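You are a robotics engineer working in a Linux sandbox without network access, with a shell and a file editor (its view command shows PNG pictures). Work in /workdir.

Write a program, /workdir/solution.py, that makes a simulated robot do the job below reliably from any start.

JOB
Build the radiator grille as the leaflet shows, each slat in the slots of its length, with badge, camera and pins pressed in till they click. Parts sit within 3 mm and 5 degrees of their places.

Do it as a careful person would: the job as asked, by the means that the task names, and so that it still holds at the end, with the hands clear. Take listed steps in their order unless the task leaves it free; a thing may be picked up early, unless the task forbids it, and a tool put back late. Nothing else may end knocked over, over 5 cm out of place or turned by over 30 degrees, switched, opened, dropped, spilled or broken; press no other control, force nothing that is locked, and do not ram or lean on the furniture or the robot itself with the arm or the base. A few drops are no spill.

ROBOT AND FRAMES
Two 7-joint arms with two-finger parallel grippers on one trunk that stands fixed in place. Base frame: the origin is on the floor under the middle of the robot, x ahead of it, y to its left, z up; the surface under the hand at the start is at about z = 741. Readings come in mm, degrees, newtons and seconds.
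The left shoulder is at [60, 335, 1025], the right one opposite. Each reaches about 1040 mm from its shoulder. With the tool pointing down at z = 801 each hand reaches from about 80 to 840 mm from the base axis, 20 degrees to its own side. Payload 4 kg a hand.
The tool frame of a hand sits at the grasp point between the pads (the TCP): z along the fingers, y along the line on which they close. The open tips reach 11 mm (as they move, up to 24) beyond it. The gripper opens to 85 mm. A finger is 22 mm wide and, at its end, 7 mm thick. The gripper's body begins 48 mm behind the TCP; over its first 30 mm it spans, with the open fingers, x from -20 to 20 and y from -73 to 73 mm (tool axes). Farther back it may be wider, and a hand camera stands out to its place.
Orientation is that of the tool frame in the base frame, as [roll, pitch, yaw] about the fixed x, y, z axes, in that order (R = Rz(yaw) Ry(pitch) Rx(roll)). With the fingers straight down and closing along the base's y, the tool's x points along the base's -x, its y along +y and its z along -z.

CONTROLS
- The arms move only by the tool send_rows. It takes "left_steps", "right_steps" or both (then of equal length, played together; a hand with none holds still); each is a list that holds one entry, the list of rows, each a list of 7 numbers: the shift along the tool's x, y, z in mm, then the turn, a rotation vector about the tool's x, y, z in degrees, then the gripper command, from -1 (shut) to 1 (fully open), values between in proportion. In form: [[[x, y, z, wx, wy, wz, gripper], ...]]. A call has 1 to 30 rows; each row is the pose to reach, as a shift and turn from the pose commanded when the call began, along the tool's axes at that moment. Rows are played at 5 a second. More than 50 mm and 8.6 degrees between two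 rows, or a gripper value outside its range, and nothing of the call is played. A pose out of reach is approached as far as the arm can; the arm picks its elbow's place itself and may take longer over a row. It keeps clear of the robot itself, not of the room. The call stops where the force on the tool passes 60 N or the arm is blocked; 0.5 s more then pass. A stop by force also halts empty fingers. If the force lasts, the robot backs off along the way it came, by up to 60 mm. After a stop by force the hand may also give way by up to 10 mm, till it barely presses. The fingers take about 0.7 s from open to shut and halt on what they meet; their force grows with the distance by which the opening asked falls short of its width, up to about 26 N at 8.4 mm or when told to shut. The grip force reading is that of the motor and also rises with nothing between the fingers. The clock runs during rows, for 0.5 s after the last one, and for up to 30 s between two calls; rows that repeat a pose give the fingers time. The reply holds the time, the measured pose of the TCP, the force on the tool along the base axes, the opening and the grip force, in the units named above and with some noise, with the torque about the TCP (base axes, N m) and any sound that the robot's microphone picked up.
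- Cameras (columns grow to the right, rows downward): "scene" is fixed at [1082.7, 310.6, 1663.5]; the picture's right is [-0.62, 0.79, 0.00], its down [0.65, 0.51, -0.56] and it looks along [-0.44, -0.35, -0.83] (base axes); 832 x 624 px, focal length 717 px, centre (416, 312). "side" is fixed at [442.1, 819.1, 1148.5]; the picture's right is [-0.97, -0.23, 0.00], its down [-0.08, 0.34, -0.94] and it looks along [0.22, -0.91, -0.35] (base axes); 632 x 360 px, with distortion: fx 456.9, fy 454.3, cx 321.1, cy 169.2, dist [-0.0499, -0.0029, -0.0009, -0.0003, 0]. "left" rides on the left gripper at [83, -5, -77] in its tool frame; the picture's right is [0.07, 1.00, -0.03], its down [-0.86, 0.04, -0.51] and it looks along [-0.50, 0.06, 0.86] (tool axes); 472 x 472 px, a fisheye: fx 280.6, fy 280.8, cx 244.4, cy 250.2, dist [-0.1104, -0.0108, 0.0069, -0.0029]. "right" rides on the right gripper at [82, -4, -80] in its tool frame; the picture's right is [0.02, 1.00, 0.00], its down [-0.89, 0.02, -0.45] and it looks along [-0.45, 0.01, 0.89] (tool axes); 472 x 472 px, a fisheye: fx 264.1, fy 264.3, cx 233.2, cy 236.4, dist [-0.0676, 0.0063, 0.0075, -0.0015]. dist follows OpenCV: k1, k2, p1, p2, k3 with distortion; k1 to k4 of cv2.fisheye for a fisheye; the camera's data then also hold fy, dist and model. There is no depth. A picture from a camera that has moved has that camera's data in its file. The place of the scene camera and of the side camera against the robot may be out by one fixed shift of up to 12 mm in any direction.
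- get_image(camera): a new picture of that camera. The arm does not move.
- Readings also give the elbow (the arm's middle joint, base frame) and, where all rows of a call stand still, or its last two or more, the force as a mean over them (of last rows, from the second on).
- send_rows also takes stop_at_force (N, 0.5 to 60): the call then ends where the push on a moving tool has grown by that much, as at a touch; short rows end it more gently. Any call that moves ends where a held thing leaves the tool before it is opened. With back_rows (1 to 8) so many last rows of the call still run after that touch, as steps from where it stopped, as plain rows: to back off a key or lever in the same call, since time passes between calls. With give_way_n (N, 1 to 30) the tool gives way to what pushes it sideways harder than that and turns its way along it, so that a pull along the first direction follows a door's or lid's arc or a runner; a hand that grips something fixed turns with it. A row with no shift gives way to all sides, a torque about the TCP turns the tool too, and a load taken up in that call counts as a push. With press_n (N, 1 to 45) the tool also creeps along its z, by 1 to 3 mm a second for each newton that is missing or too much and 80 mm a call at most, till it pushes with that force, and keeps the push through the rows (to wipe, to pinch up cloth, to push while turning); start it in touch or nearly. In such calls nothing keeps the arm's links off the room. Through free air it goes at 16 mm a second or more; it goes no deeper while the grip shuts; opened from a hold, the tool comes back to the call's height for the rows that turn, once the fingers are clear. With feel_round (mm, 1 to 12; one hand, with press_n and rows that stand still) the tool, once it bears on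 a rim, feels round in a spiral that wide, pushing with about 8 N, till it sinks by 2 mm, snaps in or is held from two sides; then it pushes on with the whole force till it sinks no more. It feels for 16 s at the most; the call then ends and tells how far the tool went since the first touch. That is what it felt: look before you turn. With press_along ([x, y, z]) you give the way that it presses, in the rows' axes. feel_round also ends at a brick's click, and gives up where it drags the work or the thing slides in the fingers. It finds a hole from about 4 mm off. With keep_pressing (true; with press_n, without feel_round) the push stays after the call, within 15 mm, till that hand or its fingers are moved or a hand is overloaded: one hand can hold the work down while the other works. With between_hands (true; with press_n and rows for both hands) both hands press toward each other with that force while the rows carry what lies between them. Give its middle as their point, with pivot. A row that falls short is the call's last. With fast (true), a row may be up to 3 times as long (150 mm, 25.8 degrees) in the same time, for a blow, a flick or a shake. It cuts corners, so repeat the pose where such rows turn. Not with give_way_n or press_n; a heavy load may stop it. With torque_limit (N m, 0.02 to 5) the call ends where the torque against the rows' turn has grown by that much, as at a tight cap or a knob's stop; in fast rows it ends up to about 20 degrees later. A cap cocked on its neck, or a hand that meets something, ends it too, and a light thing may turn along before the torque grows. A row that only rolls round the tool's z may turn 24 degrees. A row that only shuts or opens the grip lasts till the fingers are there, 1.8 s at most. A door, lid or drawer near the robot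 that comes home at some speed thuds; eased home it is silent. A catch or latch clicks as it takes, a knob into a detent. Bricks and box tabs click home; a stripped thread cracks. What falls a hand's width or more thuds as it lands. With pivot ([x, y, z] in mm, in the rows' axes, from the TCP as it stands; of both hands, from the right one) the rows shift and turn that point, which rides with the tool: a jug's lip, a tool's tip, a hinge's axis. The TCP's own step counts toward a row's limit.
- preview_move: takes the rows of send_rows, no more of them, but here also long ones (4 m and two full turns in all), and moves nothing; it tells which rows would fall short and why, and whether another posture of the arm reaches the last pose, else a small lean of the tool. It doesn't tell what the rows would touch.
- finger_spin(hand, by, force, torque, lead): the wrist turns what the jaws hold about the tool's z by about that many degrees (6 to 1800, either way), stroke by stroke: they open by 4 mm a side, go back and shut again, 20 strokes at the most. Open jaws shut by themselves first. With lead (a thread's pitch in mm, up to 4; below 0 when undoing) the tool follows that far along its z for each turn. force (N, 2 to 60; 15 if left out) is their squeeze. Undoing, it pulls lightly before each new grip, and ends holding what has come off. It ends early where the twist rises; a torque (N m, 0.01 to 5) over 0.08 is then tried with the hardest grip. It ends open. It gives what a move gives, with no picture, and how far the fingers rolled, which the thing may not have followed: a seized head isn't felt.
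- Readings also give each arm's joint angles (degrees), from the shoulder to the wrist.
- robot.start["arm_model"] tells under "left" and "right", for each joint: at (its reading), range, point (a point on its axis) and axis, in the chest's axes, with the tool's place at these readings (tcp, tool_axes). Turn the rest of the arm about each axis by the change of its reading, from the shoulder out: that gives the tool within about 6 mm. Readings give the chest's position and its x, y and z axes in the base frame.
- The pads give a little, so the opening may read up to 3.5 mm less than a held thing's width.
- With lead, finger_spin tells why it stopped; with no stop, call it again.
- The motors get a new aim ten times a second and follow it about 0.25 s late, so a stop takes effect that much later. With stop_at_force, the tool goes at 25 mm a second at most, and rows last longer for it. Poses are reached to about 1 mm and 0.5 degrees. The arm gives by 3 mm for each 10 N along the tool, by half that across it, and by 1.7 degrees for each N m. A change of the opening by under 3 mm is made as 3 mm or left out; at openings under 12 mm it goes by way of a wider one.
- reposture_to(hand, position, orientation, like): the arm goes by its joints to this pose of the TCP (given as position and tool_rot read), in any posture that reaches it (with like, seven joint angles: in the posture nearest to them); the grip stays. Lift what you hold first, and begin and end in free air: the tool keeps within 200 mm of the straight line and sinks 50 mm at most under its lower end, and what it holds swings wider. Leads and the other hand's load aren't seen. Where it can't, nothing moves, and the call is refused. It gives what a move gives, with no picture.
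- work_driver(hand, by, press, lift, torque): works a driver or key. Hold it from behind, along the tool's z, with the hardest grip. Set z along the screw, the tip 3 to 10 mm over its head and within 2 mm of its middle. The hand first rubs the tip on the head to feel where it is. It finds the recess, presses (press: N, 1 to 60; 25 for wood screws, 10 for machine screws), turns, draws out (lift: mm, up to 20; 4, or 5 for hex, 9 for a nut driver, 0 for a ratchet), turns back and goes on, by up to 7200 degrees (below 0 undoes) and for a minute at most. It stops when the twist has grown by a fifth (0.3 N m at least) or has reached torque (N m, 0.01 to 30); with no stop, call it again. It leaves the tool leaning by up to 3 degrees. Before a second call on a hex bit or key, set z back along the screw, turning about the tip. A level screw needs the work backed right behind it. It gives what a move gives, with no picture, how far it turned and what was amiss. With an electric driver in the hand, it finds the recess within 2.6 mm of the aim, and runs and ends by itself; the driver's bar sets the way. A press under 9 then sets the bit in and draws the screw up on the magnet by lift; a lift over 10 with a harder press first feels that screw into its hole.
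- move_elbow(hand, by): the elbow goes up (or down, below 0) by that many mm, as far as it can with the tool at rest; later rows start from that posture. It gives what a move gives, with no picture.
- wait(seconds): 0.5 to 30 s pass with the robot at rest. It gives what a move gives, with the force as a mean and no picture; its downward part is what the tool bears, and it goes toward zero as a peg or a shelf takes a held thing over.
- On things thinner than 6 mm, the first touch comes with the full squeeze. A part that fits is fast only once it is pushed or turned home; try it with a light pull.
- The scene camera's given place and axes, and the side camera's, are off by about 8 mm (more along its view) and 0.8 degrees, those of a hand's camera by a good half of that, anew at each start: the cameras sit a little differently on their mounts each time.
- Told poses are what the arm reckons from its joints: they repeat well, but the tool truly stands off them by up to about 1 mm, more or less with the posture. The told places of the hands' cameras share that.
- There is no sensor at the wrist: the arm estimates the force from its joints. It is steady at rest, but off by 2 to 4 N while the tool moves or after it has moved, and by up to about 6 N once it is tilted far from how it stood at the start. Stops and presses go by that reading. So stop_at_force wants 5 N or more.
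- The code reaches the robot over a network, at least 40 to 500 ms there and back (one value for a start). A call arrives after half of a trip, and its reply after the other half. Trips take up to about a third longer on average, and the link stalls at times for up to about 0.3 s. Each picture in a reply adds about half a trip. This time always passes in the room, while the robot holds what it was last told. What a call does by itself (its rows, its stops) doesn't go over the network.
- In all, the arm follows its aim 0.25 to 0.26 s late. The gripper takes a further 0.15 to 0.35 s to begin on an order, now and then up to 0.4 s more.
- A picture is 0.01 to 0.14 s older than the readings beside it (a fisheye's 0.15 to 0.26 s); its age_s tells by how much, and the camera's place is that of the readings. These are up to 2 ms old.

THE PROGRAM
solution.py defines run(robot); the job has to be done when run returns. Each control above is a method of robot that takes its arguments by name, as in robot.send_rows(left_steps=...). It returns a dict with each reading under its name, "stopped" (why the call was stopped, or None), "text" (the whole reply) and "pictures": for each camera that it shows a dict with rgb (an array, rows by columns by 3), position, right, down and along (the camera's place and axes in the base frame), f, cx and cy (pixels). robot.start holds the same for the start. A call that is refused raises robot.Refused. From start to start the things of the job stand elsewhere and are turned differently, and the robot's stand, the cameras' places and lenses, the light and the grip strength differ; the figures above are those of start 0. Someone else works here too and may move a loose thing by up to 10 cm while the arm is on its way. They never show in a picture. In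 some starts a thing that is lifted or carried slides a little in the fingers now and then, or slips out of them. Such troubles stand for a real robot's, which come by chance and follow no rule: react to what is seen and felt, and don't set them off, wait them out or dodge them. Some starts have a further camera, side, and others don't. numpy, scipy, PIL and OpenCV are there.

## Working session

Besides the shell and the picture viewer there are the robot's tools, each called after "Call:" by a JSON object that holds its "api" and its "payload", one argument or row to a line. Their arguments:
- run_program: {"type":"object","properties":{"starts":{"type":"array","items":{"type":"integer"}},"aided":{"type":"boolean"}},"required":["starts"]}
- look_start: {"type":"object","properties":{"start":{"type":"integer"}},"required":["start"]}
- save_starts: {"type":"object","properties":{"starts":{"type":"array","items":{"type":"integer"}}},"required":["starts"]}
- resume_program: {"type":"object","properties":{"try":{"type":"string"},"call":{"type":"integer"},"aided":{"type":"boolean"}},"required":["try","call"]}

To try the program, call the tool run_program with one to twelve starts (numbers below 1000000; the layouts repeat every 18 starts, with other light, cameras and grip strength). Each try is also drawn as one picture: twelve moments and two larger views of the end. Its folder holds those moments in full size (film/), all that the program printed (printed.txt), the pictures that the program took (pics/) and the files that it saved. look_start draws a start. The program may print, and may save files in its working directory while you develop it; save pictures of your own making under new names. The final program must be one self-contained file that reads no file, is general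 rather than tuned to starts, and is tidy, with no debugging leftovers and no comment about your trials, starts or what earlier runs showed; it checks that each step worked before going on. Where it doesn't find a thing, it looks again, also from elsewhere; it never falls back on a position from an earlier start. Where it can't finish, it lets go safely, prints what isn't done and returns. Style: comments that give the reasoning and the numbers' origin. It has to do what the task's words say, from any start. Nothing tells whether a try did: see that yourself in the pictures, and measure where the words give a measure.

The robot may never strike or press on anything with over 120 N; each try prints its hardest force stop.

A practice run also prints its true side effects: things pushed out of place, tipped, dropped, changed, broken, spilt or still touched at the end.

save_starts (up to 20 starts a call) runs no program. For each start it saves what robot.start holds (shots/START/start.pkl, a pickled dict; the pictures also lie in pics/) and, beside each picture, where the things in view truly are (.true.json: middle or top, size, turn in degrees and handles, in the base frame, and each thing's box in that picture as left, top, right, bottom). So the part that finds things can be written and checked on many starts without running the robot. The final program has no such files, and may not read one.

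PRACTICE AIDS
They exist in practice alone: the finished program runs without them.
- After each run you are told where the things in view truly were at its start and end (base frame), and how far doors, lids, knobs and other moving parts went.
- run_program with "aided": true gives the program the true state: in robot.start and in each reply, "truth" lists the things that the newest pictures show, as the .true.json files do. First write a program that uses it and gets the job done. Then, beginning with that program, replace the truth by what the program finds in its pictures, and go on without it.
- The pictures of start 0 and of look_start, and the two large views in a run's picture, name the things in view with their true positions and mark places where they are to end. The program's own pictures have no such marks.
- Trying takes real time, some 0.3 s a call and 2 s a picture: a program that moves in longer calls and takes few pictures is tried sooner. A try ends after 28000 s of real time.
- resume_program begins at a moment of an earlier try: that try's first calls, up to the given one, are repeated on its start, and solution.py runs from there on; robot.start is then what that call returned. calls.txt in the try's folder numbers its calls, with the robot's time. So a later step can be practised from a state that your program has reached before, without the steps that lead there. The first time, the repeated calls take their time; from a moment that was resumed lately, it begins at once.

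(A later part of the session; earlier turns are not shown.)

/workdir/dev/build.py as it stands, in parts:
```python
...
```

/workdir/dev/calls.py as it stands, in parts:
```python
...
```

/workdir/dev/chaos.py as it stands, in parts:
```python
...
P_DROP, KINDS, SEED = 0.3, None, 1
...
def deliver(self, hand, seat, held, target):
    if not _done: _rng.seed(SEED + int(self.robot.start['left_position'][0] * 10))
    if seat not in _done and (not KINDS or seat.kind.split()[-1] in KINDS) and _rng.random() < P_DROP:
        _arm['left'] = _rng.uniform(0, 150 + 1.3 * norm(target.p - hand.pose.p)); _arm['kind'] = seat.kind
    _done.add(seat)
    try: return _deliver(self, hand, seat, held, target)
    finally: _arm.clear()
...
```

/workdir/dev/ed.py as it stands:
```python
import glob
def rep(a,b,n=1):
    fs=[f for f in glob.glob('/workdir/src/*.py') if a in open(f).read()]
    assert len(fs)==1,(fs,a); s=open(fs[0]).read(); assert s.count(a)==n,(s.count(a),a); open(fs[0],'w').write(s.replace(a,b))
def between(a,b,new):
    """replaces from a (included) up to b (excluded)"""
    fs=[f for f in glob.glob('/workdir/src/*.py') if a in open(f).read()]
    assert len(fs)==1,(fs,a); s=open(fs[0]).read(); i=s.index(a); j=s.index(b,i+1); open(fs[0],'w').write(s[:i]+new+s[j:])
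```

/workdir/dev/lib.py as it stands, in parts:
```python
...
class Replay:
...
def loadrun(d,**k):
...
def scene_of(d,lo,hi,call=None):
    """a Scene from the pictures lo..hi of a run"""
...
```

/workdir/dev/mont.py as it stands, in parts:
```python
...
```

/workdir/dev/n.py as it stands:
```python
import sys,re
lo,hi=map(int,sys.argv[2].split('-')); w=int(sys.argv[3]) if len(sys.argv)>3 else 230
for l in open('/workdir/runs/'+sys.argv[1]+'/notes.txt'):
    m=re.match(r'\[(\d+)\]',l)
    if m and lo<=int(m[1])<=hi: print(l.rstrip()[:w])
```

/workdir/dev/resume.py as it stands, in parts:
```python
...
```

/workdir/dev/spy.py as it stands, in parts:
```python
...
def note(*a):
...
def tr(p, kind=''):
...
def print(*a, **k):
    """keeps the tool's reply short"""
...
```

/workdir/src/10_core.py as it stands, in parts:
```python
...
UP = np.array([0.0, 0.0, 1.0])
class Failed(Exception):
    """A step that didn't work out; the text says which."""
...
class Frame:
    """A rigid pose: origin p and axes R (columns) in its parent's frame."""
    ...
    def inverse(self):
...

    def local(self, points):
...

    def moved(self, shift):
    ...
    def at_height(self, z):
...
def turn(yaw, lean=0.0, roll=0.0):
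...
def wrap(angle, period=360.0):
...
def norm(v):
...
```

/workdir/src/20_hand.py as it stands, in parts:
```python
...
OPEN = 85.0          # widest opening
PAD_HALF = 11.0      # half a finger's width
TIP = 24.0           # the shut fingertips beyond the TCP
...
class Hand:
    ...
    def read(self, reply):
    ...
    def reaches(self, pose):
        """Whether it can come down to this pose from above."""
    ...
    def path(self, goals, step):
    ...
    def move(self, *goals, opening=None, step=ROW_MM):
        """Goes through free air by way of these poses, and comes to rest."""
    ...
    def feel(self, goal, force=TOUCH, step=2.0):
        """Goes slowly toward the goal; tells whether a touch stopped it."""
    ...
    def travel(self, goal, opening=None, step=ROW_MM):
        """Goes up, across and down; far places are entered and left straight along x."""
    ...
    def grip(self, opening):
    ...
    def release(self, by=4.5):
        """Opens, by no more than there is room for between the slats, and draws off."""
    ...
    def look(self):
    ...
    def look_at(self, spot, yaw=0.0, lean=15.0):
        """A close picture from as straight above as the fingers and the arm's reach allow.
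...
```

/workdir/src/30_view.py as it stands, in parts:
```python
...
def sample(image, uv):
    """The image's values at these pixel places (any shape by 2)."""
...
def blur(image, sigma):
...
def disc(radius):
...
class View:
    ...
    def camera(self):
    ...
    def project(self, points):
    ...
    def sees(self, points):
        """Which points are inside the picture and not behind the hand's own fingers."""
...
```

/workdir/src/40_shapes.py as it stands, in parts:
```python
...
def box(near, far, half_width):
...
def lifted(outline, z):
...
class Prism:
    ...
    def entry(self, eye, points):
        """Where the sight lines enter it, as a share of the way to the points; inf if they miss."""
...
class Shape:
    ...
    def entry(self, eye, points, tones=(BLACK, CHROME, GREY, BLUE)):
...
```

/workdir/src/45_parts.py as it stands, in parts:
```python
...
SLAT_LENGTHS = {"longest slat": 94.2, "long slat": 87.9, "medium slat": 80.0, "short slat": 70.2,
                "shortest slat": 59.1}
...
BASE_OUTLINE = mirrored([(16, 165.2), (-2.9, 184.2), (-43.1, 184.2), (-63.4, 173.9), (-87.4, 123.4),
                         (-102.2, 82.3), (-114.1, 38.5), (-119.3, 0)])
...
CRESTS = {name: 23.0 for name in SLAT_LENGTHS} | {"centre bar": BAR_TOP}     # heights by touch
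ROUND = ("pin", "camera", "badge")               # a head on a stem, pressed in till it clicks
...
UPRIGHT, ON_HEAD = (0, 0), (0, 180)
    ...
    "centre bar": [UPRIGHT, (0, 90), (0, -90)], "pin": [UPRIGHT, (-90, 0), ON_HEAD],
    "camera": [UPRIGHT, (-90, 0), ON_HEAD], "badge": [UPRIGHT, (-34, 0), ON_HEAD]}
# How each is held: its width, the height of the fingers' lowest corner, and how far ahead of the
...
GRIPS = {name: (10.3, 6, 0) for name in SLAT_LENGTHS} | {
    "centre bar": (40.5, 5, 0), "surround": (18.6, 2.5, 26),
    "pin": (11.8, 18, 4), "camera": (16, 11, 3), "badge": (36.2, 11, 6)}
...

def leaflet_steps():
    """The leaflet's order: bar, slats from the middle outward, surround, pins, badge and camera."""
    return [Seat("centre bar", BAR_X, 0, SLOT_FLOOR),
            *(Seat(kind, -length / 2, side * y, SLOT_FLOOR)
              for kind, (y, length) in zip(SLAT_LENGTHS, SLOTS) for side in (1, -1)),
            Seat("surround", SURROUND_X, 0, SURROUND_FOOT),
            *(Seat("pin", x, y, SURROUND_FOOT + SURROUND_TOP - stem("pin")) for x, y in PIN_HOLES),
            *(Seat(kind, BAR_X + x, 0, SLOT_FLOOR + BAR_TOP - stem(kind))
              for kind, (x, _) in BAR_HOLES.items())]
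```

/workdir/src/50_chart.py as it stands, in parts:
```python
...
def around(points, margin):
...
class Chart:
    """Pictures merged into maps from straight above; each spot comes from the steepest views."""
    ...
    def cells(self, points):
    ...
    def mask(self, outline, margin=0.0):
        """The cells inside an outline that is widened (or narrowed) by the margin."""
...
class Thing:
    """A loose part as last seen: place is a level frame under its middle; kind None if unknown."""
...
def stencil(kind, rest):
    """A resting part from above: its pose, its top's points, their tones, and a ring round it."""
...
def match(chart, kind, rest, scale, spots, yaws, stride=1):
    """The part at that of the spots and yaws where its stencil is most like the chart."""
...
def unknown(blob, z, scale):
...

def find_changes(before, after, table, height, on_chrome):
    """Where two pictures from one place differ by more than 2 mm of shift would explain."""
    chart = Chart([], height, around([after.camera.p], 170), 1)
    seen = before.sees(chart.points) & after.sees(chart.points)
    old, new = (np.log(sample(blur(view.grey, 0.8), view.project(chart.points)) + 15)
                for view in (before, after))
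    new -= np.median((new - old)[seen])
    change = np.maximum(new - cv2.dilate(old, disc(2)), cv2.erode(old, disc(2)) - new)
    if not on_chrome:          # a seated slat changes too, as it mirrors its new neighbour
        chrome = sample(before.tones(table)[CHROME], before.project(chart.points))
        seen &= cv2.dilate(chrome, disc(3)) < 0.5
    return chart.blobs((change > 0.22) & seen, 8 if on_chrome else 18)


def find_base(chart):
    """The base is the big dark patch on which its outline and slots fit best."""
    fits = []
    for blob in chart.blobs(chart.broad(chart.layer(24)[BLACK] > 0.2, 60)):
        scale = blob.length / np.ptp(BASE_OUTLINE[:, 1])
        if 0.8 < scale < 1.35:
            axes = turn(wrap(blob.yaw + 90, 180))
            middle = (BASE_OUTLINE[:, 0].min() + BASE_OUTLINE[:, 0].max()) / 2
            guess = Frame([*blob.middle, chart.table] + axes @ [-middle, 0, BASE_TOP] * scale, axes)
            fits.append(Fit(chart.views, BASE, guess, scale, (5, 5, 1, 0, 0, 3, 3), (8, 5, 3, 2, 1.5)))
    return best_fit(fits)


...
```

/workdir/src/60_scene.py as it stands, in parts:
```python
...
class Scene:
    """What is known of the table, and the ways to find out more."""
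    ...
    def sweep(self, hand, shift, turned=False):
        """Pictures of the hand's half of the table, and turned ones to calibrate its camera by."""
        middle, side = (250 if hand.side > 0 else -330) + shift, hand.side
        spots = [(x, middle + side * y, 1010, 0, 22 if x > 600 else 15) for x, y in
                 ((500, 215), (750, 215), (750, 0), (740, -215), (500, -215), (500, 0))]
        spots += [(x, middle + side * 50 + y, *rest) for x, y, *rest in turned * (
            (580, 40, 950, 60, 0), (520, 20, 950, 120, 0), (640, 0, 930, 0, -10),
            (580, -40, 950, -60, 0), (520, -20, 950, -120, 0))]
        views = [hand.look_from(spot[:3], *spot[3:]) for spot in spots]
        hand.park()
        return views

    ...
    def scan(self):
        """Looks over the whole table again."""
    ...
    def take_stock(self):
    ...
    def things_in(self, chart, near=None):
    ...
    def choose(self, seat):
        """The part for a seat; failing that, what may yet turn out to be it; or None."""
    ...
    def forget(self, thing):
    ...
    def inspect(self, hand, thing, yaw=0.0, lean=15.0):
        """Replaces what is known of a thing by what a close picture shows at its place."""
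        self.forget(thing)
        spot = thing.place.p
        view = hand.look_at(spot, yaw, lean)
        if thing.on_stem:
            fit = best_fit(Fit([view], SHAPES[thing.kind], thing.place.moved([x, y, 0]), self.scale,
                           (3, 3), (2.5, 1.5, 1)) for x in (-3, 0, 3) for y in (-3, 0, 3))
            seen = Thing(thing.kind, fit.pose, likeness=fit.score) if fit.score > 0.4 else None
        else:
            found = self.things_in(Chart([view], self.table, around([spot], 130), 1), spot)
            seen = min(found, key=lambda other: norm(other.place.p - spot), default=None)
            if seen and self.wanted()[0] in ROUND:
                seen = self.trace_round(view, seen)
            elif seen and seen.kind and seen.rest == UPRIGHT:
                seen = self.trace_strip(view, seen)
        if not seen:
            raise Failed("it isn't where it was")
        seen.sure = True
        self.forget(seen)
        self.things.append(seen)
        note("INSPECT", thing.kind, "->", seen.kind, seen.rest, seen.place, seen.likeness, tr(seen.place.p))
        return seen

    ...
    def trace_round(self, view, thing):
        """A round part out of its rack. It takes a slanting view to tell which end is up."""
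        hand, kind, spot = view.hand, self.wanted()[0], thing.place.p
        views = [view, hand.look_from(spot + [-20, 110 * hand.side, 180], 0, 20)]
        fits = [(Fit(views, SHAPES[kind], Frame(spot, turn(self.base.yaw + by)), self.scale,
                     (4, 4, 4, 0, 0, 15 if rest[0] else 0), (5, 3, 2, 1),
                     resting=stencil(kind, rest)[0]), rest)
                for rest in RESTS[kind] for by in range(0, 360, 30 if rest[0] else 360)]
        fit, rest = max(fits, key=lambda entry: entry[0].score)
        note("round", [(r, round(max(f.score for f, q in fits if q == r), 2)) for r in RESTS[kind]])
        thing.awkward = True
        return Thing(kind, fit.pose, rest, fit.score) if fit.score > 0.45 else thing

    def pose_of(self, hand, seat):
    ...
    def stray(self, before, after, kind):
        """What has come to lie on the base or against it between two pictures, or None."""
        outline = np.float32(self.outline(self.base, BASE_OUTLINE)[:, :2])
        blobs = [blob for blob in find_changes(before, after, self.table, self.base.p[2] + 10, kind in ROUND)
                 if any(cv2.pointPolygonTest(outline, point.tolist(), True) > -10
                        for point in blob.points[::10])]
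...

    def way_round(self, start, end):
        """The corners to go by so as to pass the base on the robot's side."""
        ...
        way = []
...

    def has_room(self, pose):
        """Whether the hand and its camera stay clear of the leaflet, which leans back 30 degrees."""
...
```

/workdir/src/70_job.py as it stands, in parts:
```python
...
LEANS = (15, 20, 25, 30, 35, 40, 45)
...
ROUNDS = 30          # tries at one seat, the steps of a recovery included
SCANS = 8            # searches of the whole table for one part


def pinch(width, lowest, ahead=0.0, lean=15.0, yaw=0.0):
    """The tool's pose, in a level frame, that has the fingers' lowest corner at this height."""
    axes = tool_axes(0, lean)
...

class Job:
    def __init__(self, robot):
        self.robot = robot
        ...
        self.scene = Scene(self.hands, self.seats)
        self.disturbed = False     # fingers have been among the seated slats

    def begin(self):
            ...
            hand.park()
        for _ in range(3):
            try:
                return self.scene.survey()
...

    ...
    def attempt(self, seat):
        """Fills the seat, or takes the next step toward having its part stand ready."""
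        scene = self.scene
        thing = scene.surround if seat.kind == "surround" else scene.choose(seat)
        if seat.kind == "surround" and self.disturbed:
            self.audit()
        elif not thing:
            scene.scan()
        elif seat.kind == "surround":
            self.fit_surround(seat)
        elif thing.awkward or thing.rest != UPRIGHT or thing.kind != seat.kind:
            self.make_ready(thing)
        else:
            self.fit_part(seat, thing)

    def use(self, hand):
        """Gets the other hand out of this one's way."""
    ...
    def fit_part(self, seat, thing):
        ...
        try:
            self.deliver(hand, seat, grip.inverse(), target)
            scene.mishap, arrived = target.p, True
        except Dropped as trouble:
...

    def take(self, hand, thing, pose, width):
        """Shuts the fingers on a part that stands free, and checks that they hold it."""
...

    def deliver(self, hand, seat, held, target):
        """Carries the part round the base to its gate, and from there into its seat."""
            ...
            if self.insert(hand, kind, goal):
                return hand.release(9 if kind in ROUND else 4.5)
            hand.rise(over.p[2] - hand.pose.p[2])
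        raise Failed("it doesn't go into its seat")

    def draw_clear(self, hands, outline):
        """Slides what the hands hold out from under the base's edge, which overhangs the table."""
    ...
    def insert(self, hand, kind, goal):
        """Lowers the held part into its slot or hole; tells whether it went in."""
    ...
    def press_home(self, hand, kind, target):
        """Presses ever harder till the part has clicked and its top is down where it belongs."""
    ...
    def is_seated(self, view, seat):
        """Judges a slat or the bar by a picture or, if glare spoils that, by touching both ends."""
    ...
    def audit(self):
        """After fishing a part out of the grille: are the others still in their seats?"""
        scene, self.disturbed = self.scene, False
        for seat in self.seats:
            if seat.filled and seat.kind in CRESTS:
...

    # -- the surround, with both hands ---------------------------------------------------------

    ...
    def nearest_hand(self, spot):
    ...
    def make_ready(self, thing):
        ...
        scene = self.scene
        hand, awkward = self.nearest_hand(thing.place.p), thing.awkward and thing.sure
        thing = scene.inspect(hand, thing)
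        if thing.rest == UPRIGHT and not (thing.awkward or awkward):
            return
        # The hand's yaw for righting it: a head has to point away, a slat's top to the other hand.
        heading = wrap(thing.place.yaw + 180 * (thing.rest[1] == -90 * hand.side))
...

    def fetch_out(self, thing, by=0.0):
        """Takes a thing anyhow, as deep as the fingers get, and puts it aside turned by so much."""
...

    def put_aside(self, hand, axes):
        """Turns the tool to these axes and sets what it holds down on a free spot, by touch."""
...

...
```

View /workdir/v/a.png

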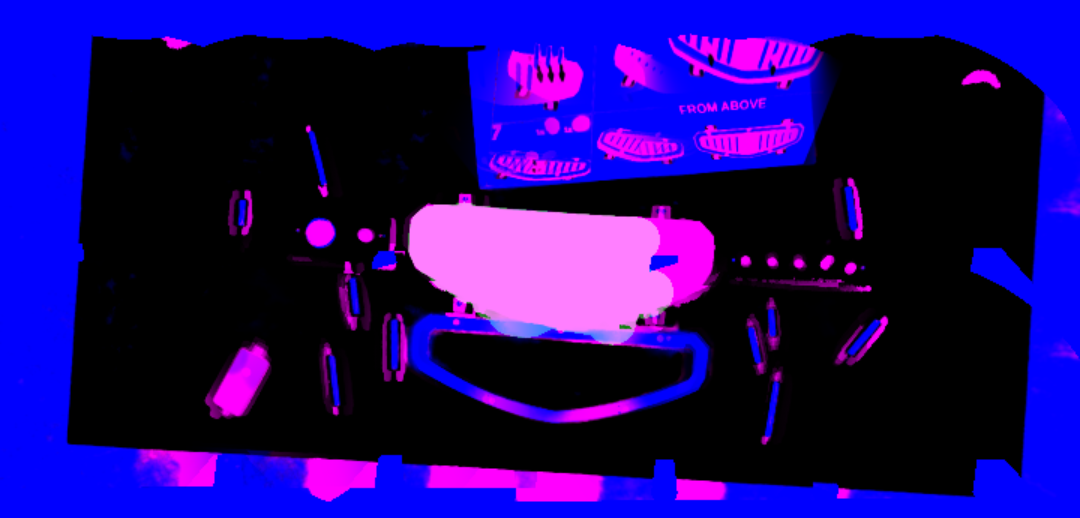

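```bash
cd /workdir && python dev/n.py 025_start49 125-140 200; python dev/calls.py 025_start49 75-77 86-93 123-132 | cut -c1-220; grep -h -B0 -A0 "INSERT\|FELT" runs/02[345]*/notes.txt | awk '{print $2}' | sort | uniq -c; for d in runs/02[345]*; do grep -m1 -A1 INSERT $d/notes.txt | head -1; done | cut -c1-60 | paste - - -
```

```text
[125] grip 43.9 43.93 [0.34, 0.06, 0.43]
[128] HOLD <[0.24, -0.28, -0.05] -0.06> 0.89 <[0.29, -0.25, -0.77] -0.05> 0 0.89 [569.5, -35.35, 778.15] ('centre bar', [569.0, -35.0, 788.0], -87.0, 0, 778.0)
[131] INSERT [-0.32, 0.22, -0.4]
[135] SEATED? centre bar <[-1.09, -0.17, 0.0] 0.07> 0.9 ('centre bar', [702.0, -28.0, 758.0], -87.0, 0, 748.0)
[135] CHECKPOINT 1
[137] SIGHT longest slat left 15 <[-0.06, 0.02, 0.0] 0.01> 0.86
[139] fit 0.97
[139] INSPECT longest slat -> longest slat (0, 0) <[588.81, 163.86, 731.85] -6.77> 0.7699999809265137 ('longest slat', [588.0, 164.0, 745.0], 83.0, 0, 732.0)
75 left 6 {} t 169.2 [561.9, 426.5, 797.3] [179.9, -15.1, 10.1] F [0.7, 0.3, -0.3] T [-0.05, 0.04, -0.16] gap 52.4 
76 left 9 {'stop_at_force': 10.0} t 171.6 [562.4, 426.8, 762.2] [179.9, -15.1, 10.1] F [0.9, 0.8, 1.5] T [-0.02, 0.18, -0.09] gap 52.4 
77 left 3 {} t 173.2 [562.1, 426.8, 762.2] [179.9, -15.1, 10.1] F [0.8, 0.7, 1.5] T [0.0, 0.17, -0.13] gap 43.9 
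86 left 5 {} t 204.6 [696.7, -28.4, 790.3] [179.9, -15.0, 3.3] F [4.2, -0.7, 0.5] T [-0.01, 0.25, -0.04] gap 43.9 
87 left 9 {'stop_at_force': 10.0} t 207.3 [697.1, -28.8, 784.9] [-179.8, -15.6, 3.2] F [2.4, 1.0, 2.8] T [-0.03, 0.3, -0.15] gap 43.9 stopped in row 9 (left hand): the force 
88 left 20 {'press_n': 10.0, 'feel_round': 3} t 224.5 [696.9, -28.5, 784.5] [179.7, -16.1, 3.4] F [-3.2, -7.0, 9.2] T [0.08, 0.24, -0.12] gap 43.9 
89 left 12 {'stop_at_force': 6} t 225.9 [696.9, -28.5, 784.5] [179.7, -16.1, 3.4] F [1.0, -0.6, 2.3] T [0.14, 0.34, -0.13] gap 43.9 stopped in row 4 (left hand): the force 
90 left 5 {} t 227.5 [697.5, -28.0, 807.3] [179.7, -16.1, 3.4] F [1.9, 1.5, -1.2] T [0.04, 0.2, -0.26] gap 43.9 
91 left 5 {} t 229.1 [696.6, -28.1, 790.1] [179.7, -15.1, 3.4] F [3.5, 0.7, -0.2] T [0.05, 0.33, -0.1] gap 43.9 
92 left 9 {'stop_at_force': 10.0} t 231.5 [697.0, -28.6, 784.9] [179.9, -15.7, 3.3] F [1.6, 1.7, 7.9] T [0.11, 0.04, -0.09] gap 43.9 
93 left 20 {'press_n': 10.0, 'feel_round': 3} t 238.5 [696.2, -28.7, 784.5] [179.6, -15.9, 2.8] F [2.6, -0.7, 4.2] T [0.13, 0.3, -0.02] gap 43.9 stopped in row 20 (left hand): it sank a
123 left 6 {} t 310.1 [490.7, 364.5, 796.1] [-179.9, -15.0, 1.3] F [0.3, -0.1, 1.0] T [0.16, 0.04, -0.04] gap 52.4 
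124 left 9 {'stop_at_force': 10.0} t 312.6 [491.1, 364.8, 761.5] [-179.9, -15.0, 1.3] F [1.0, -0.3, 0.9] T [0.25, 0.13, -0.08] gap 52.4 
125 left 3 {} t 314.4 [491.1, 364.9, 762.0] [-179.9, -15.0, 1.3] F [1.0, -1.0, 1.5] T [0.31, 0.16, -0.04] gap 43.9 
126 left 7 {} t 316.4 [490.6, 365.3, 807.1] [-179.9, -15.0, 1.3] F [2.2, 1.0, -0.7] T [0.04, 0.34, -0.18] gap 43.9 
127 left 25 {} t 322.1 [564.1, -35.8, 808.3] [-180.0, -15.2, 3.3] F [3.1, 1.7, 1.1] T [-0.05, 0.57, -0.14] gap 43.9 
128 get_image left
129 left 11 {} t 325.0 [697.7, -28.2, 808.0] [179.9, -15.2, 3.3] F [2.0, 0.0, 1.1] T [0.12, 0.37, -0.05] gap 43.9 
130 left 5 {} t 326.6 [697.1, -28.1, 790.4] [-180.0, -15.2, 3.3] F [2.2, 0.3, 0.3] T [0.08, 0.29, -0.18] gap 43.9 
131 left 9 {'stop_at_force': 10.0} t 329.0 [697.1, -28.4, 778.2] [-180.0, -15.1, 3.3] F [0.6, 0.6, 2.3] T [-0.01, 0.24, -0.06] gap 43.9 
132 left 3 {} t 330.6 [697.2, -28.4, 777.2] [-180.0, -15.1, 3.3] F [2.0, 0.8, 2.9] T [0.0, 0.41, -0.1] gap 48.8 
    782 
    188 FELT
    596 INSERT
[142] INSERT [-0.3, 0.16, -0.22]	[83] INSERT [-0.67, -0.17, 0.9]	[83] INSERT [-0.37, -0.32, 0.78]
[83] INSERT [0.03, -0.29, -0.17]	[83] INSERT [-0.24, 0.14, 0.15]	[83] INSERT [0.2, 0.2, -0.19]
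[83] INSERT [-0.43, 0.17, -0.85]	[83] INSERT [0.18, -0.13, 0.51]	[83] INSERT [-0.12, -0.51, 0.13]
[83] INSERT [-0.42, 0.01, 0.1]	[83] INSERT [-0.53, -0.14, -0.07]	[83] INSERT [-0.26, -0.32, 0.75]
[83] INSERT [-0.59, -0.41, -0.37]	[83] INSERT [-0.19, 0.05, -0.76]	[83] INSERT [-0.65, -0.07, -0.45]
[83] INSERT [-0.41, 0.37, -0.19]	[83] INSERT [-0.17, -0.23, 0.57]	[83] INSERT [0.57, 0.11, 0.7]
[129] INSERT [-0.45, 0.09, 0.55]	[83] INSERT [-0.19, -0.28, 1.78]	[83] INSERT [-0.2, 0.03, -0.27]
[129] INSERT [0.0, 0.12, 0.61]	[83] INSERT [-0.22, -0.63, -1.0]	[83] INSERT [-0.42, -0.29, 0.33]
[165] INSERT [-0.59, -0.39, 0.12]	[83] INSERT [0.01, -0.33, 6.2]	
```

```bash
cd /workdir && for d in runs/02[345]*; do echo -n "$(basename $d):$(grep -c FELT $d/notes.txt) "; done; echo; grep -h "SEATED? centre bar" runs/02[345]*/notes.txt | awk '{printf "%s%s ", $5,$6}'; echo; for d in runs/02[45]*; do case $d in *025_start49|*024_start30) continue;; esac; grep -B8 FELT $d/notes.txt | grep -v reply | grep "FELT\|INSERT\|HOLD" | sed -e 's/HOLD.*(.\([a-z ]*\).,.*/\1/' | tr '\n' ' ' | cut -c1-420; echo; done | grep .
```

```text
023_start15:0 023_start16:0 023_start2:1 023_start3:0 023_start4:0 023_start5:0 023_start7:0 023_start8:0 024_start16:1 024_start18:1 024_start19:0 024_start24:0 024_start27:2 024_start28:0 024_start29:4 024_start30:82 024_start31:1 024_start32:0 024_start35:1 024_start8:0 025_start30:1 025_start35:0 025_start38:1 025_start41:0 025_start44:0 025_start49:93 
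<[-1.02,0.26, <[-1.02,-0.24, <[-0.77,0.05, <[-0.42,0.26, <[-0.83,0.25, <[-0.54,0.18, <[-0.18,0.55, <[-0.22,-0.2, <[-0.82,-0.31, <[-0.52,0.38, <[-1.05,0.77, <[-0.35,-0.07, <[-0.42,0.06, <[-0.57,0.23, <[-0.64,0.36, <[-1.01,0.35, <[-1.4,0.41, <[-0.27,0.18, <[-0.65,-0.21, <[-0.85,-0.08, <[-0.92,-0.11, <[-0.15,0.47, <[-0.13,0.07, <[-1.09,-0.14, <[-0.99,0.48, <[-0.59,-0.14, <[-0.93,0.44, <[-1.09,-0.17, 
[115] longest slat [118] INSERT [-0.42, -0.39, 5.94] [119] FELT [-1.32, -1.39, -0.56] 
[114] longest slat [117] INSERT [-0.14, -0.43, 6.12] [118] FELT [-1.64, 0.07, 0.82] 
[220] short slat [223] INSERT [-0.56, -0.17, 6.0] [224] FELT [-1.46, -1.07, 0.3] [258] shortest slat [261] INSERT [-0.06, -0.21, 5.56] [262] FELT [-0.96, -0.21, -0.34] 
[151] long slat [154] INSERT [-0.16, 0.25, 12.91] [155] FELT [0.04, 0.45, 12.81] [158] INSERT [-1.56, -0.25, 15.51] [159] FELT [-1.46, 0.95, 12.71] [162] INSERT [-0.26, -0.55, 12.51] [163] FELT [-0.36, 0.55, 12.51] [271] shortest slat [274] INSERT [0.23, 0.31, 3.11] [275] FELT [-1.17, 0.91, 3.61] 
[115] longest slat [118] INSERT [-0.11, -0.38, 3.2] [119] FELT [-0.11, -1.78, 2.3] 
[288] shortest slat [291] INSERT [-0.46, -0.09, 8.32] [292] FELT [-1.36, -0.19, 0.62] 
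[115] longest slat [118] INSERT [0.17, -0.12, 5.45] [120] FELT [-1.03, -0.42, 4.15] 
[482] short slat [485] INSERT [0.92, -0.75, 5.64] [487] FELT [2.32, -1.45, -0.96] 
```

```bash
cd /workdir && cat > /tmp/t.py <<'E'
import glob,re,numpy as np,collections
D=collections.defaultdict(list)
for f in glob.glob('runs/02[345]*/notes.txt'):
    ins=None
    for l in open(f):
        if m:=re.search(r'SIGHT (.*) (left|right) ',l): hand=m[2]
        if m:=re.search(r'INSERT (\[.*\])',l): ins=eval(m[1])
        if m:=re.search(r'SEATED\? (.*) <(\[.*?\]) \S+> ([\d.]+)',l):
            if ins and float(m[3])>.6 and m[1]!='surround' and ins[2]<2: D[m[1],hand].append(ins[:2]+eval(m[2])[:2])
            ins=None
np.set_printoptions(precision=2,suppress=True)
for k,v in sorted(D.items()): v=np.array(v); print(k,len(v),v.mean(0),v.std(0),v[:,2].min(),v[:,2].max())
E
python /tmp/t.py; python dev/n.py 024_start29 145-170 200
```

```text
('centre bar', 'left') 26 [-0.26 -0.1  -0.71  0.12] [0.28 0.25 0.33 0.27] -1.4 -0.13
('long slat', 'left') 35 [-0.14 -0.15 -0.22  0.01] [0.39 0.27 0.44 0.25] -0.88 1.0
('long slat', 'right') 15 [-0.24 -0.28 -0.05 -0.11] [0.28 0.21 0.25 0.33] -0.46 0.54
('longest slat', 'left') 20 [-0.3   0.03 -0.36 -0.04] [0.3  0.25 0.32 0.29] -1.05 0.3
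('longest slat', 'right') 27 [-0.27 -0.34 -0.28 -0.23] [0.29 0.29 0.38 0.32] -1.06 0.45
('medium slat', 'left') 18 [-0.23 -0.15 -0.14  0.14] [0.25 0.27 0.43 0.29] -0.93 0.69
('medium slat', 'right') 30 [-0.22 -0.33 -0.14 -0.15] [0.27 0.22 0.4  0.3 ] -0.85 0.83
('short slat', 'left') 27 [-0.25 -0.17 -0.29 -0.  ] [0.42 0.22 0.43 0.39] -1.26 0.74
('short slat', 'right') 17 [-0.16 -0.33 -0.16 -0.18] [0.33 0.31 0.43 0.27] -1.37 0.58
('shortest slat', 'left') 12 [-0.28 -0.12 -0.15 -0.05] [0.29 0.2  0.63 0.3 ] -1.14 1.02
('shortest slat', 'right') 29 [-0.36 -0.18 -0.07 -0.15] [0.28 0.25 0.34 0.5 ] -0.72 1.03
[147] grip 11.6 11.96 [0.45, -0.59, -0.18]
[151] HOLD <[-0.01, 0.46, -0.0] 0.11> 0.37 <[1.76, 0.61, -0.62] 0.11> 0 0.4 [564.98, -150.66, 798.1] ('long slat', [564.0, -150.0, 797.0], -92.0, 2, 781.0)
[154]   reply stopped in row 8 (left hand): touch
[154] INSERT [-0.16, 0.25, 12.91]
[155]   reply  {'the left tool went since the first touch': [0.2, 0.2, -0.1]}
[155] FELT [0.04, 0.45, 12.81]
[158]   reply stopped in row 7 (left hand): touch
[158] INSERT [-1.56, -0.25, 15.51]
[159]   reply stopped in row 20 (left hand): it sank and bears again, or is held from two sides {'the left tool went since the first touch': [-0.4, 1.1, -2.2]}
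[159] FELT [-1.46, 0.95, 12.71]
[162]   reply stopped in row 8 (left hand): touch
[162] INSERT [-0.26, -0.55, 12.51]
[163]   reply stopped in row 20 (left hand): it sank and bears again, or is held from two sides {'the left tool went since the first touch': [0.4, 0.5, 0.0]}
[163] FELT [-0.36, 0.55, 12.51]
[164] PRINT long slat: it doesn't go into its seat; trying again.
[168]   reply stopped in row 12 (left hand): touch
```

```bash
cd /workdir && cp -r src /tmp/src_025 && cat > /tmp/e.py <<'E'
import sys; sys.path.insert(0,'dev')
from ed import *
# sweep with a middle row
rep('''((500, 215), (750, 215), (750, 0), (740, -215), (500, -215), (500, 0))]''',
    '''((500, 215), (750, 215), (620, 110), (750, 0), (740, -215), (620, -110),
                  (500, -215), (500, 0))]''')
# round parts
rep('''        fit, rest = max(fits, key=lambda entry: entry[0].score)
''','''        # A head looks alike from both sides, so the way that ends on the table is preferred.
        fit, rest = max(fits, key=lambda entry: entry[0].score - abs(entry[0].pose.p[2] - self.table) / 50)
''')
rep('''    "camera": [UPRIGHT, (-90, 0), ON_HEAD], "badge": [UPRIGHT, (-34, 0), ON_HEAD]}''',
    '''    "camera": [UPRIGHT, (-70, 0), (-90, 0), ON_HEAD],
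    "badge": [UPRIGHT, (-34, 0), (-90, 0), ON_HEAD]}''')
# insertion retries
rep('''        for _ in range(3):
            if self.insert(hand, kind, goal):''','''        for along in (-0.2, -1.2, 0.8):         # a slot leaves a tab about 0.5 mm either way
            if self.insert(hand, kind, goal.moved(along * target.R[:, 0])):''')
# trips
rep('''class Job:
''','''class Trip:
    """A part's way to its seat, kept till it is known what came of it."""

    def __init__(self, seat, before, target):
        self.seat, self.target = seat, target
        self.before = before       # a picture of the empty seat
        self.let_go = False        # the part has left the hand ...
        self.arrived = False       # ... and did so at its seat
        self.digs = 0              # tries at getting it out of the grille again


class Job:
''')
rep('''        self.disturbed = False     # fingers have been among the seated slats
''','''        self.trip = None           # the last part's trip, while its end is unknown
''')
between('''        thing = scene.surround if seat.kind == "surround" else scene.choose(seat)''','''        elif not thing:''','''        thing = scene.surround if seat.kind == "surround" else scene.choose(seat)
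        if self.trip:
            self.confirm(self.trip)
''')
between('''        try:
            self.deliver(hand, seat, grip.inverse(), target)''','''    def take(self''','''        trip = self.trip = Trip(seat, before, target)
        try:
            self.deliver(hand, seat, grip.inverse(), target)
        except Dropped as trouble:
            print(f"{kind}: {trouble}.")
        scene.mishap = hand.pose.p
        trip.let_go, trip.arrived = True, norm((hand.pose.p - (target * grip).p)[:2]) < 25
        hand.release(9 if kind in ROUND else 4.5)
        self.confirm(trip)

    def confirm(self, trip):
        """Makes sure that the part is seated, or else that it doesn't stay in the grille."""
        scene, seat, hand = self.scene, trip.seat, trip.before.hand
        self.use(hand)
        if trip.arrived and seat.kind in ROUND and self.press_home(hand, seat.kind, trip.target):
            seat.filled, self.trip = True, None
            return
        hand.travel(trip.before.tool, OPEN)
        after = hand.look()
        if trip.arrived and seat.kind not in ROUND and self.is_seated(after, seat):
            seat.filled, self.trip = True, None
            return
        trip.arrived = False
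        stray = scene.stray(trip.before, after, seat.kind)
        note("LOST", seat.kind, tr(trip.target.p, seat.kind))
        if stray and trip.digs < 2 * len(GRABS):
            self.dig_out(trip, stray)
            return
        if trip.digs:
            self.audit()
        self.trip = None
        if trip.let_go and not (trip.digs and scene.choose(seat)):
            scene.scan()

''')
rep('''                return hand.release(9 if kind in ROUND else 4.5)
''','''                return
''')
between('''        scene, self.disturbed = self.scene, False
''','''    # -- the surround, with both''','''        scene = self.scene
        for seat in self.loosely_seated():
            hand = self.nearest_hand(scene.base(seat.place))
            pose = scene.pose_of(hand, seat)
            if not self.is_seated(hand.look_at(pose.p + 5 * UP, pose.yaw), seat):
                seat.filled = False
                self.grab(Thing(seat.kind, pose), *GRABS[0])

    def loosely_seated(self):
        """The filled seats of the slats and the bar, as long as no surround holds them down."""
        filled = [seat for seat in self.seats if seat.filled]
        return filled if all(seat.kind in CRESTS for seat in filled) else []

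''')
between('''    def fetch_out(self''','''    def put_aside(self''','''    def dig_out(self, trip, stray):
        """Makes one try at a part that lies in the grille, or lifts a slat out of that try's way."""
        scene = self.scene
        ahead, aside, room = GRABS[trip.digs % len(GRABS)]
        span = [PAD_HALF + 2, (stray.width * scene.scale + room) / 2 + 8]
        for seat in self.loosely_seated()[::-1]:
            pose = scene.pose_of(trip.before.hand, seat)
            points = stray.place.local(pose(stencil(seat.kind, UPRIGHT)[1] * scene.scale))[:, :2]
            in_the_way = (np.abs(points - [ahead, aside]) < span).all(1).any()
            beneath = (np.abs(points) < [35, 2]).all(1).any()
            if seat.kind in SLAT_LENGTHS and in_the_way and not beneath:
                seat.filled = False
                seat.filled = not self.grab(Thing(seat.kind, pose), *GRABS[0])
                if not seat.filled:
                    return
        trip.digs += 1
        self.grab(stray, ahead, aside, room)

    def fetch_out(self, thing, by):
        """Brings a thing on the table to a free spot, turned by so much."""
        if not any(self.grab(thing, *way, by) for way in GRABS):
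            self.scene.forget(thing)
            raise Failed("the fingers get no hold of the fallen part")

    def grab(self, thing, ahead, aside, room, by=0.0):
        """Takes a thing anyhow, as deep as the fingers get, and puts it aside; False if it can't."""
        scene = self.scene
        hand = self.nearest_hand(thing.place.p)
        yaw, width = wrap(thing.place.yaw, 180), min(thing.width * scene.scale, 50)
        place = Frame(thing.place.p, turn(yaw)).at_height(scene.table) * Frame([ahead, aside, 0])
        poses = (place * pinch(width, 1.5, 0, lean) for lean in (0, 8, *LEANS))
        pose = next((pose for pose in poses if hand.reaches(pose) and scene.has_room(pose)), None)
        if not pose:
            return False
        hand.travel(pose.moved(65 * scene.scale * UP), width + room)
        if hand.feel(pose, 8, step=3):
            hand.move(hand.pose.moved(1.5 * UP))
        hand.grip(0)
        note("FETCH", hand.pose.p - pose.p, hand.gap)
        # What is wider than the part can be has a neighbour or the surround in it as well.
        if not hand.holds or hand.gap > girth(thing.kind) * scene.scale + 3:
            hand.release()
            return False
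        scene.forget(thing)
        if hand.pose.p[2] < pose.p[2] + 8:
            self.draw_clear([hand], hand.pose(lifted(box(-55, 55, 10), TIP)))
        self.put_aside(hand, turn(np.clip(wrap(yaw + by), -135, 135) - yaw) @ pose.R)
        return True

''')
rep('''SCANS = 8            # searches of the whole table for one part
''','''SCANS = 8            # searches of the whole table for one part
# Tries at a fallen part: how far along and across it from its middle, and the spare opening. Of a
# slat in the grille only the chrome shows; its 11 mm foot may lie to either side of that.
GRABS = ((0, 0, 10), (0, 0, 32), (12, 5, 22), (-12, -5, 22))
''')
rep('''def leaflet_steps():''','''def girth(kind):
    """The most that the fingers span when they hold a part across its length."""
    return 23.0 if kind in SLAT_LENGTHS else GRIPS[kind][0] if kind else OPEN


def leaflet_steps():''')
rep('''        hand, awkward = self.nearest_hand(thing.place.p), thing.awkward and thing.sure
        thing = scene.inspect(hand, thing)
        if thing.rest == UPRIGHT and not (thing.awkward or awkward):
            return''','''        hand, awkward = self.nearest_hand(thing.place.p), thing.awkward and thing.sure
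        thing = scene.inspect(hand, thing)
        thing.awkward |= awkward
        if thing.rest == UPRIGHT and not thing.awkward:
            return''')
between('''def find_changes(''','''def find_base(''','''def find_changes(before, after, chart):
    """How much lighter and how much darker each cell has got, beyond what 2 mm of shift explain."""
    seen = before.sees(chart.points) & after.sees(chart.points)
    old, new = (np.log(sample(blur(view.grey, 0.8), view.project(chart.points)) + 15)
                for view in (before, after))
    new -= np.median((new - old)[seen])
    return seen * (new - cv2.dilate(old, disc(2))), seen * (cv2.erode(old, disc(2)) - new)


''')
between('''        outline = np.float32(self.outline(self.base, BASE_OUTLINE)[:, :2])''','''    def way_round(''','''        chart = Chart([], self.base.p[2] + 10, around([after.camera.p], 170), 1)
        lighter, darker = find_changes(before, after, chart)
        outline = self.outline(self.base, BASE_OUTLINE)
        changed, join = np.maximum(lighter, darker) > 0.22, 8 if kind in ROUND else 18
        if kind in SLAT_LENGTHS:   # its chrome is plain to see on the base, and no shadow is like it
            changed, join = np.where(chart.mask(outline), lighter > 0.5, changed), 4
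        rim = chart.mask(outline, 10)
        blobs = [blob for blob in chart.blobs(changed, join) if rim[chart.cells(blob.points)].any()]
        note("changes", [(len(b.points), b.middle.round().tolist(), round(b.length), round(b.width), round(b.yaw)) for b in blobs])
        if not blobs:
            return None
        thing = unknown(max(blobs, key=lambda blob: len(blob.points)), self.base.p[2], self.scale)
        thing.kind = kind
        return thing

''')
E
python /tmp/e.py && python dev/build.py && cat > /tmp/t.py <<'E'
import sys; sys.path.insert(0,'dev')
from lib import *
import re
for d in sorted(glob.glob('runs/02[345]*')):
    L=open(d+'/notes.txt').read().splitlines(); pairs=[]
    for l in L:
        if m:=re.match(r'\[(\d+)\] SIGHT (.*?) (left|right)',l): b,kind,done=int(m[1]),m[2],False
        if (m:=re.match(r'\[(\d+)\] (changes)',l)): pairs.append((b,int(m[1]),kind,L[L.index(l)+1]))
    if not pairs: continue
    r=Replay(d[5:]); ims=[k+1 for k in r.files]; pairs=[(b,max(i for i in ims if i<=a),k,l) for b,a,k,l in pairs]
    r,H,V,st=loadrun(d[5:],only=[c for p in pairs for c in p[:2]]); sc=Scene(list(H.values()),leaflet_steps()); sc.table,sc.scale,sc.base=st['table'],st['S'],Frame(*st['rough'])
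    for b,a,k,l in pairs:
        print(d[5:],l[:110],end=' -> '); sc.stray(V[b],V[a],k)
E
python /tmp/t.py 2>&1 | cut -c1-260
```

```text
1866 lines
023_start8 [408] LOST pin ('push pin', [644.0, 94.0, 769.0], -86.0, 0, 753.0) -> [0] changes []
024_start30 [176] LOST medium slat ('medium slat', [698.0, 45.0, 770.0], -89.0, 0, 757.0) -> [0] changes [(453, [697.0, 44.0], 60, 8, 0)]
024_start30 [300] LOST medium slat ('medium slat', [521.0, -401.0, 754.0], -91.0, 0, 742.0) -> [0] changes []
025_start30 [156] LOST long slat ('long slat', [589.0, -165.0, 753.0], 177.0, 92, 739.0) -> [0] changes [(1054, [612.0, -160.0], 53, 33, 11)]
025_start30 [309] LOST short slat ('short slat', [528.0, 141.0, 754.0], -79.0, 0, 742.0) -> [0] changes []
025_start30 [403] LOST shortest slat ('shortest slat', [630.0, -389.0, 754.0], 73.0, 0, 742.0) -> [0] changes []
025_start30 [635] LOST camera ('front camera', [564.0, 17.0, 751.0], -107.0, 90, 739.0) -> [0] changes []
025_start35 [201] LOST long slat ('long slat', [517.0, 167.0, 760.0], -86.0, 0, 747.0) -> [0] changes []
025_start35 [259] LOST medium slat ('medium slat', [564.0, -266.0, 772.0], -108.0, 0, 759.0) -> [0] changes []
025_start35 [399] LOST medium slat ('medium slat', [662.0, -194.0, 775.0], -143.0, 84, 761.0) -> [0] changes [(586, [661.0, -198.0], 58, 12, 1)]
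025_start38 [167] LOST long slat ('long slat', [595.0, 164.0, 761.0], -85.0, 0, 749.0) -> [0] changes []
025_start38 [225] LOST long slat ('long slat', [594.0, -267.0, 754.0], -36.0, 90, 749.0) -> [0] changes []
025_start38 [317] LOST medium slat ('medium slat', [654.0, -333.0, 761.0], 72.0, 0, 749.0) -> [0] changes []
025_start38 [392] LOST short slat ('short slat', [580.0, 187.0, 754.0], 92.0, 90, 749.0) -> [0] changes []
025_start38 [599] LOST pin ('push pin', [750.0, -58.0, 781.0], -89.0, 0, 767.0) -> [0] changes []
025_start41 [100] LOST longest slat ('longest slat', [581.0, -296.0, 759.0], -98.0, 0, 747.0) -> [0] changes []
025_start41 [177] LOST long slat ('long slat', [537.0, 210.0, 759.0], 90.0, 0, 747.0) -> [0] changes []
025_start41 [431] LOST pin ('push pin', [750.0, -10.0, 779.0], -87.0, 0, 765.0) -> [0] changes []
025_start41 [548] LOST pin ('push pin', [649.0, 66.0, 779.0], -87.0, 1, 765.0) -> [0] changes []
025_start41 [708] LOST badge ('ring badge', [648.0, 285.0, 756.0], -89.0, 180, 747.0) -> [0] changes []
025_start44 [83] LOST centre bar ('centre bar', [536.0, 402.0, 744.0], -75.0, 0, 734.0) -> [0] changes []
025_start44 [125] LOST centre bar ('centre bar', [536.0, 350.0, 744.0], -77.0, 0, 734.0) -> [0] changes []
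025_start44 [182] LOST longest slat ('longest slat', [646.0, -255.0, 747.0], -74.0, 0, 734.0) -> [0] changes []
025_start44 [275] LOST long slat ('long slat', [634.0, 495.0, 747.0], 117.0, 0, 734.0) -> [0] changes []
025_start44 [314] LOST long slat ('long slat', [632.0, 496.0, 747.0], 117.0, 0, 734.0) -> [0] changes []
025_start44 [409] LOST short slat ('short slat', [593.0, 288.0, 747.0], -56.0, 0, 734.0) -> [0] changes []
025_start44 [500] LOST short slat ('short slat', [718.0, -129.0, 762.0], -130.0, 82, 748.0) -> [0] changes [(551, [719.0, -135.0], 50, 13, 15)]
025_start44 [786] LOST pin ('push pin', [758.0, 13.0, 769.0], -85.0, 0, 753.0) -> [0] changes []
025_start44 [922] LOST pin ('push pin', [758.0, 13.0, 769.0], -85.0, 0, 754.0) -> [0] changes []
025_start44 [1052] LOST pin ('push pin', [758.0, 13.0, 769.0], -85.0, 0, 754.0) -> [0] changes []
025_start49 [166] LOST longest slat ('longest slat', [605.0, -230.0, 738.0], -69.0, 90, 732.0) -> [0] changes []
025_start49 [269] LOST long slat ('long slat', [566.0, 92.0, 746.0], -150.0, 90, 729.0) -> [0] changes []
025_start49 [459] LOST medium slat ('medium slat', [596.0, 178.0, 738.0], -65.0, 90, 732.0) -> [0] changes []
025_start49 [643] LOST short slat ('short slat', [720.0, -144.0, 757.0], -5.0, 89, 746.0) -> [0] changes [(452, [720.0, -139.0], 46, 12, 3)]
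025_start49 [792] LOST shortest slat ('shortest slat', [646.0, 286.0, 738.0], -66.0, 90, 732.0) -> [0] changes []
```

```bash
cd /workdir && cat > /tmp/e.py <<'E'
import sys; sys.path.insert(0,'dev')
from ed import *
rep('''        rim = chart.mask(outline, 10)
        blobs = [blob for blob in chart.blobs(changed, join) if rim[chart.cells(blob.points)].any()]''','''        near = chart.mask(outline, 10)
        blobs = [blob for blob in chart.blobs(changed, join)
                 if near[chart.cells(blob.points)].mean() > 0.5]''')
E
python /tmp/e.py; cat > /tmp/t.py <<'E'
import sys; sys.path.insert(0,'dev')
from lib import *
import lib,re
_u=lib.unknown
def u(blob,z,s): print('   unknown',blob.middle,round(blob.length),round(blob.width),round(blob.yaw),len(blob.points)*blob.pitch**2); return _u(blob,z,s)
lib.unknown=u
sc=scene_of('025_start35',453,479); sc.take_stock()
sc=scene_of('025_start35',516,543); sc.take_stock()
for c,spot in((418,(650,-400)),(481,(641,-432))):
    sc=scene_of('025_start35',c,c); sc.things_in(Chart([sc.V[c]],sc.table,around([np.array([*spot,0])],130),1),np.array(spot))
E
python /tmp/t.py 2>&1 | cut -c1-160; grep -h stock runs/02[345]*/notes.txt | grep -o "(None[^)]*)" | sort | uniq -c | sort -rn | head -40 | paste - - -; grep -l "(None" runs/02[345]*/notes.txt
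```

```text
[0] surround [(0.81)] <[522.34, -82.25, 747.63] -4.59>
   unknown [ 641.28 -432.09] 142 23 89 1148
[0] stock [('short slat', 0, 560.0, -346.0, 0.76), ('shortest slat', 0, 589.0, -369.0, 0.77), ('short slat', 0, 625.0, 187.0, 0.73), (None, 0, 641.0, -432.0, 0.
[0] surround [(0.82)] <[522.17, -82.08, 747.63] -4.55>
   unknown [ 647.66 -404.07] 19 8 84 108
[0] stock [('short slat', 0, 560.0, -346.0, 0.79), ('shortest slat', 0, 589.0, -371.0, 0.81), ('short slat', 0, 626.0, 186.0, 0.73), (None, 0, 648.0, -404.0, 0.
   unknown [ 645.45 -466.51] 38 6 89 166
   unknown [ 650.16 -395.38] 24 5 82 91
   unknown [ 645.82 -468.48] 22 5 88 74
      2 (None, 0, 648.0, -404.0, 0.0)	      1 (None, 0, 740.0, 95.0, 0.0)	      1 (None, 0, 739.0, 96.0, 0.0)
      1 (None, 0, 733.0, 97.0, 0.0)	      1 (None, 0, 708.0, 208.0, 0.0)	      1 (None, 0, 707.0, 238.0, 0.0)
      1 (None, 0, 706.0, 239.0, 0.0)	      1 (None, 0, 703.0, 238.0, 0.0)	      1 (None, 0, 648.0, -260.0, 0.0)
      1 (None, 0, 646.0, -398.0, 0.0)	      1 (None, 0, 641.0, -432.0, 0.0)	      1 (None, 0, 641.0, -398.0, 0.0)
      1 (None, 0, 641.0, -217.0, 0.0)	      1 (None, 0, 639.0, -422.0, 0.0)	      1 (None, 0, 639.0, -421.0, 0.0)
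      1 (None, 0, 639.0, -219.0, 0.0)	      1 (None, 0, 628.0, 428.0, 0.0)	      1 (None, 0, 596.0, -273.0, 0.0)
      1 (None, 0, 593.0, -269.0, 0.0)	      1 (None, 0, 592.0, -422.0, 0.0)	      1 (None, 0, 592.0, -273.0, 0.0)
      1 (None, 0, 590.0, -162.0, 0.0)	      1 (None, 0, 563.0, 80.0, 0.0)	      1 (None, 0, 560.0, 89.0, 0.0)
      1 (None, 0, 558.0, 77.0, 0.0)	      1 (None, 0, 556.0, 78.0, 0.0)	      1 (None, 0, 556.0, 76.0, 0.0)
      1 (None, 0, 551.0, -221.0, 0.0)	      1 (None, 0, 550.0, -221.0, 0.0)	      1 (None, 0, 538.0, -252.0, 0.0)
      1 (None, 0, 526.0, 442.0, 0.0)		
runs/023_start15/notes.txt
runs/023_start16/notes.txt
runs/023_start8/notes.txt
runs/024_start27/notes.txt
runs/025_start30/notes.txt
runs/025_start35/notes.txt
runs/025_start38/notes.txt
runs/025_start49/notes.txt
```

```bash
cd /workdir && cat > /tmp/e.py <<'E'
import sys; sys.path.insert(0,'dev')
from ed import *
rep('''        if not seen:
            raise Failed("it isn't where it was")
        seen.sure''','''        if not seen or not (seen.kind or seen.width > 8):      # no part is as thin as that
            raise Failed("it isn't where it was")
        seen.sure''')
E
python /tmp/e.py; sed -i 's/^P_DROP.*/P_DROP, KINDS, SEED = 0.2, None, 2/' dev/chaos.py; python - <<'E'
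s=open('/workdir/dev/chaos.py').read()
s=s.replace("_rng.random() < P_DROP:","_rng.random() < P_DROP * (2.5 if seat.kind in ('camera', 'badge', 'centre bar') else 1):")
open('/workdir/dev/chaos.py','w').write(s)
E
python dev/build.py dev/chaos.py
```

```text
1897 lines
```

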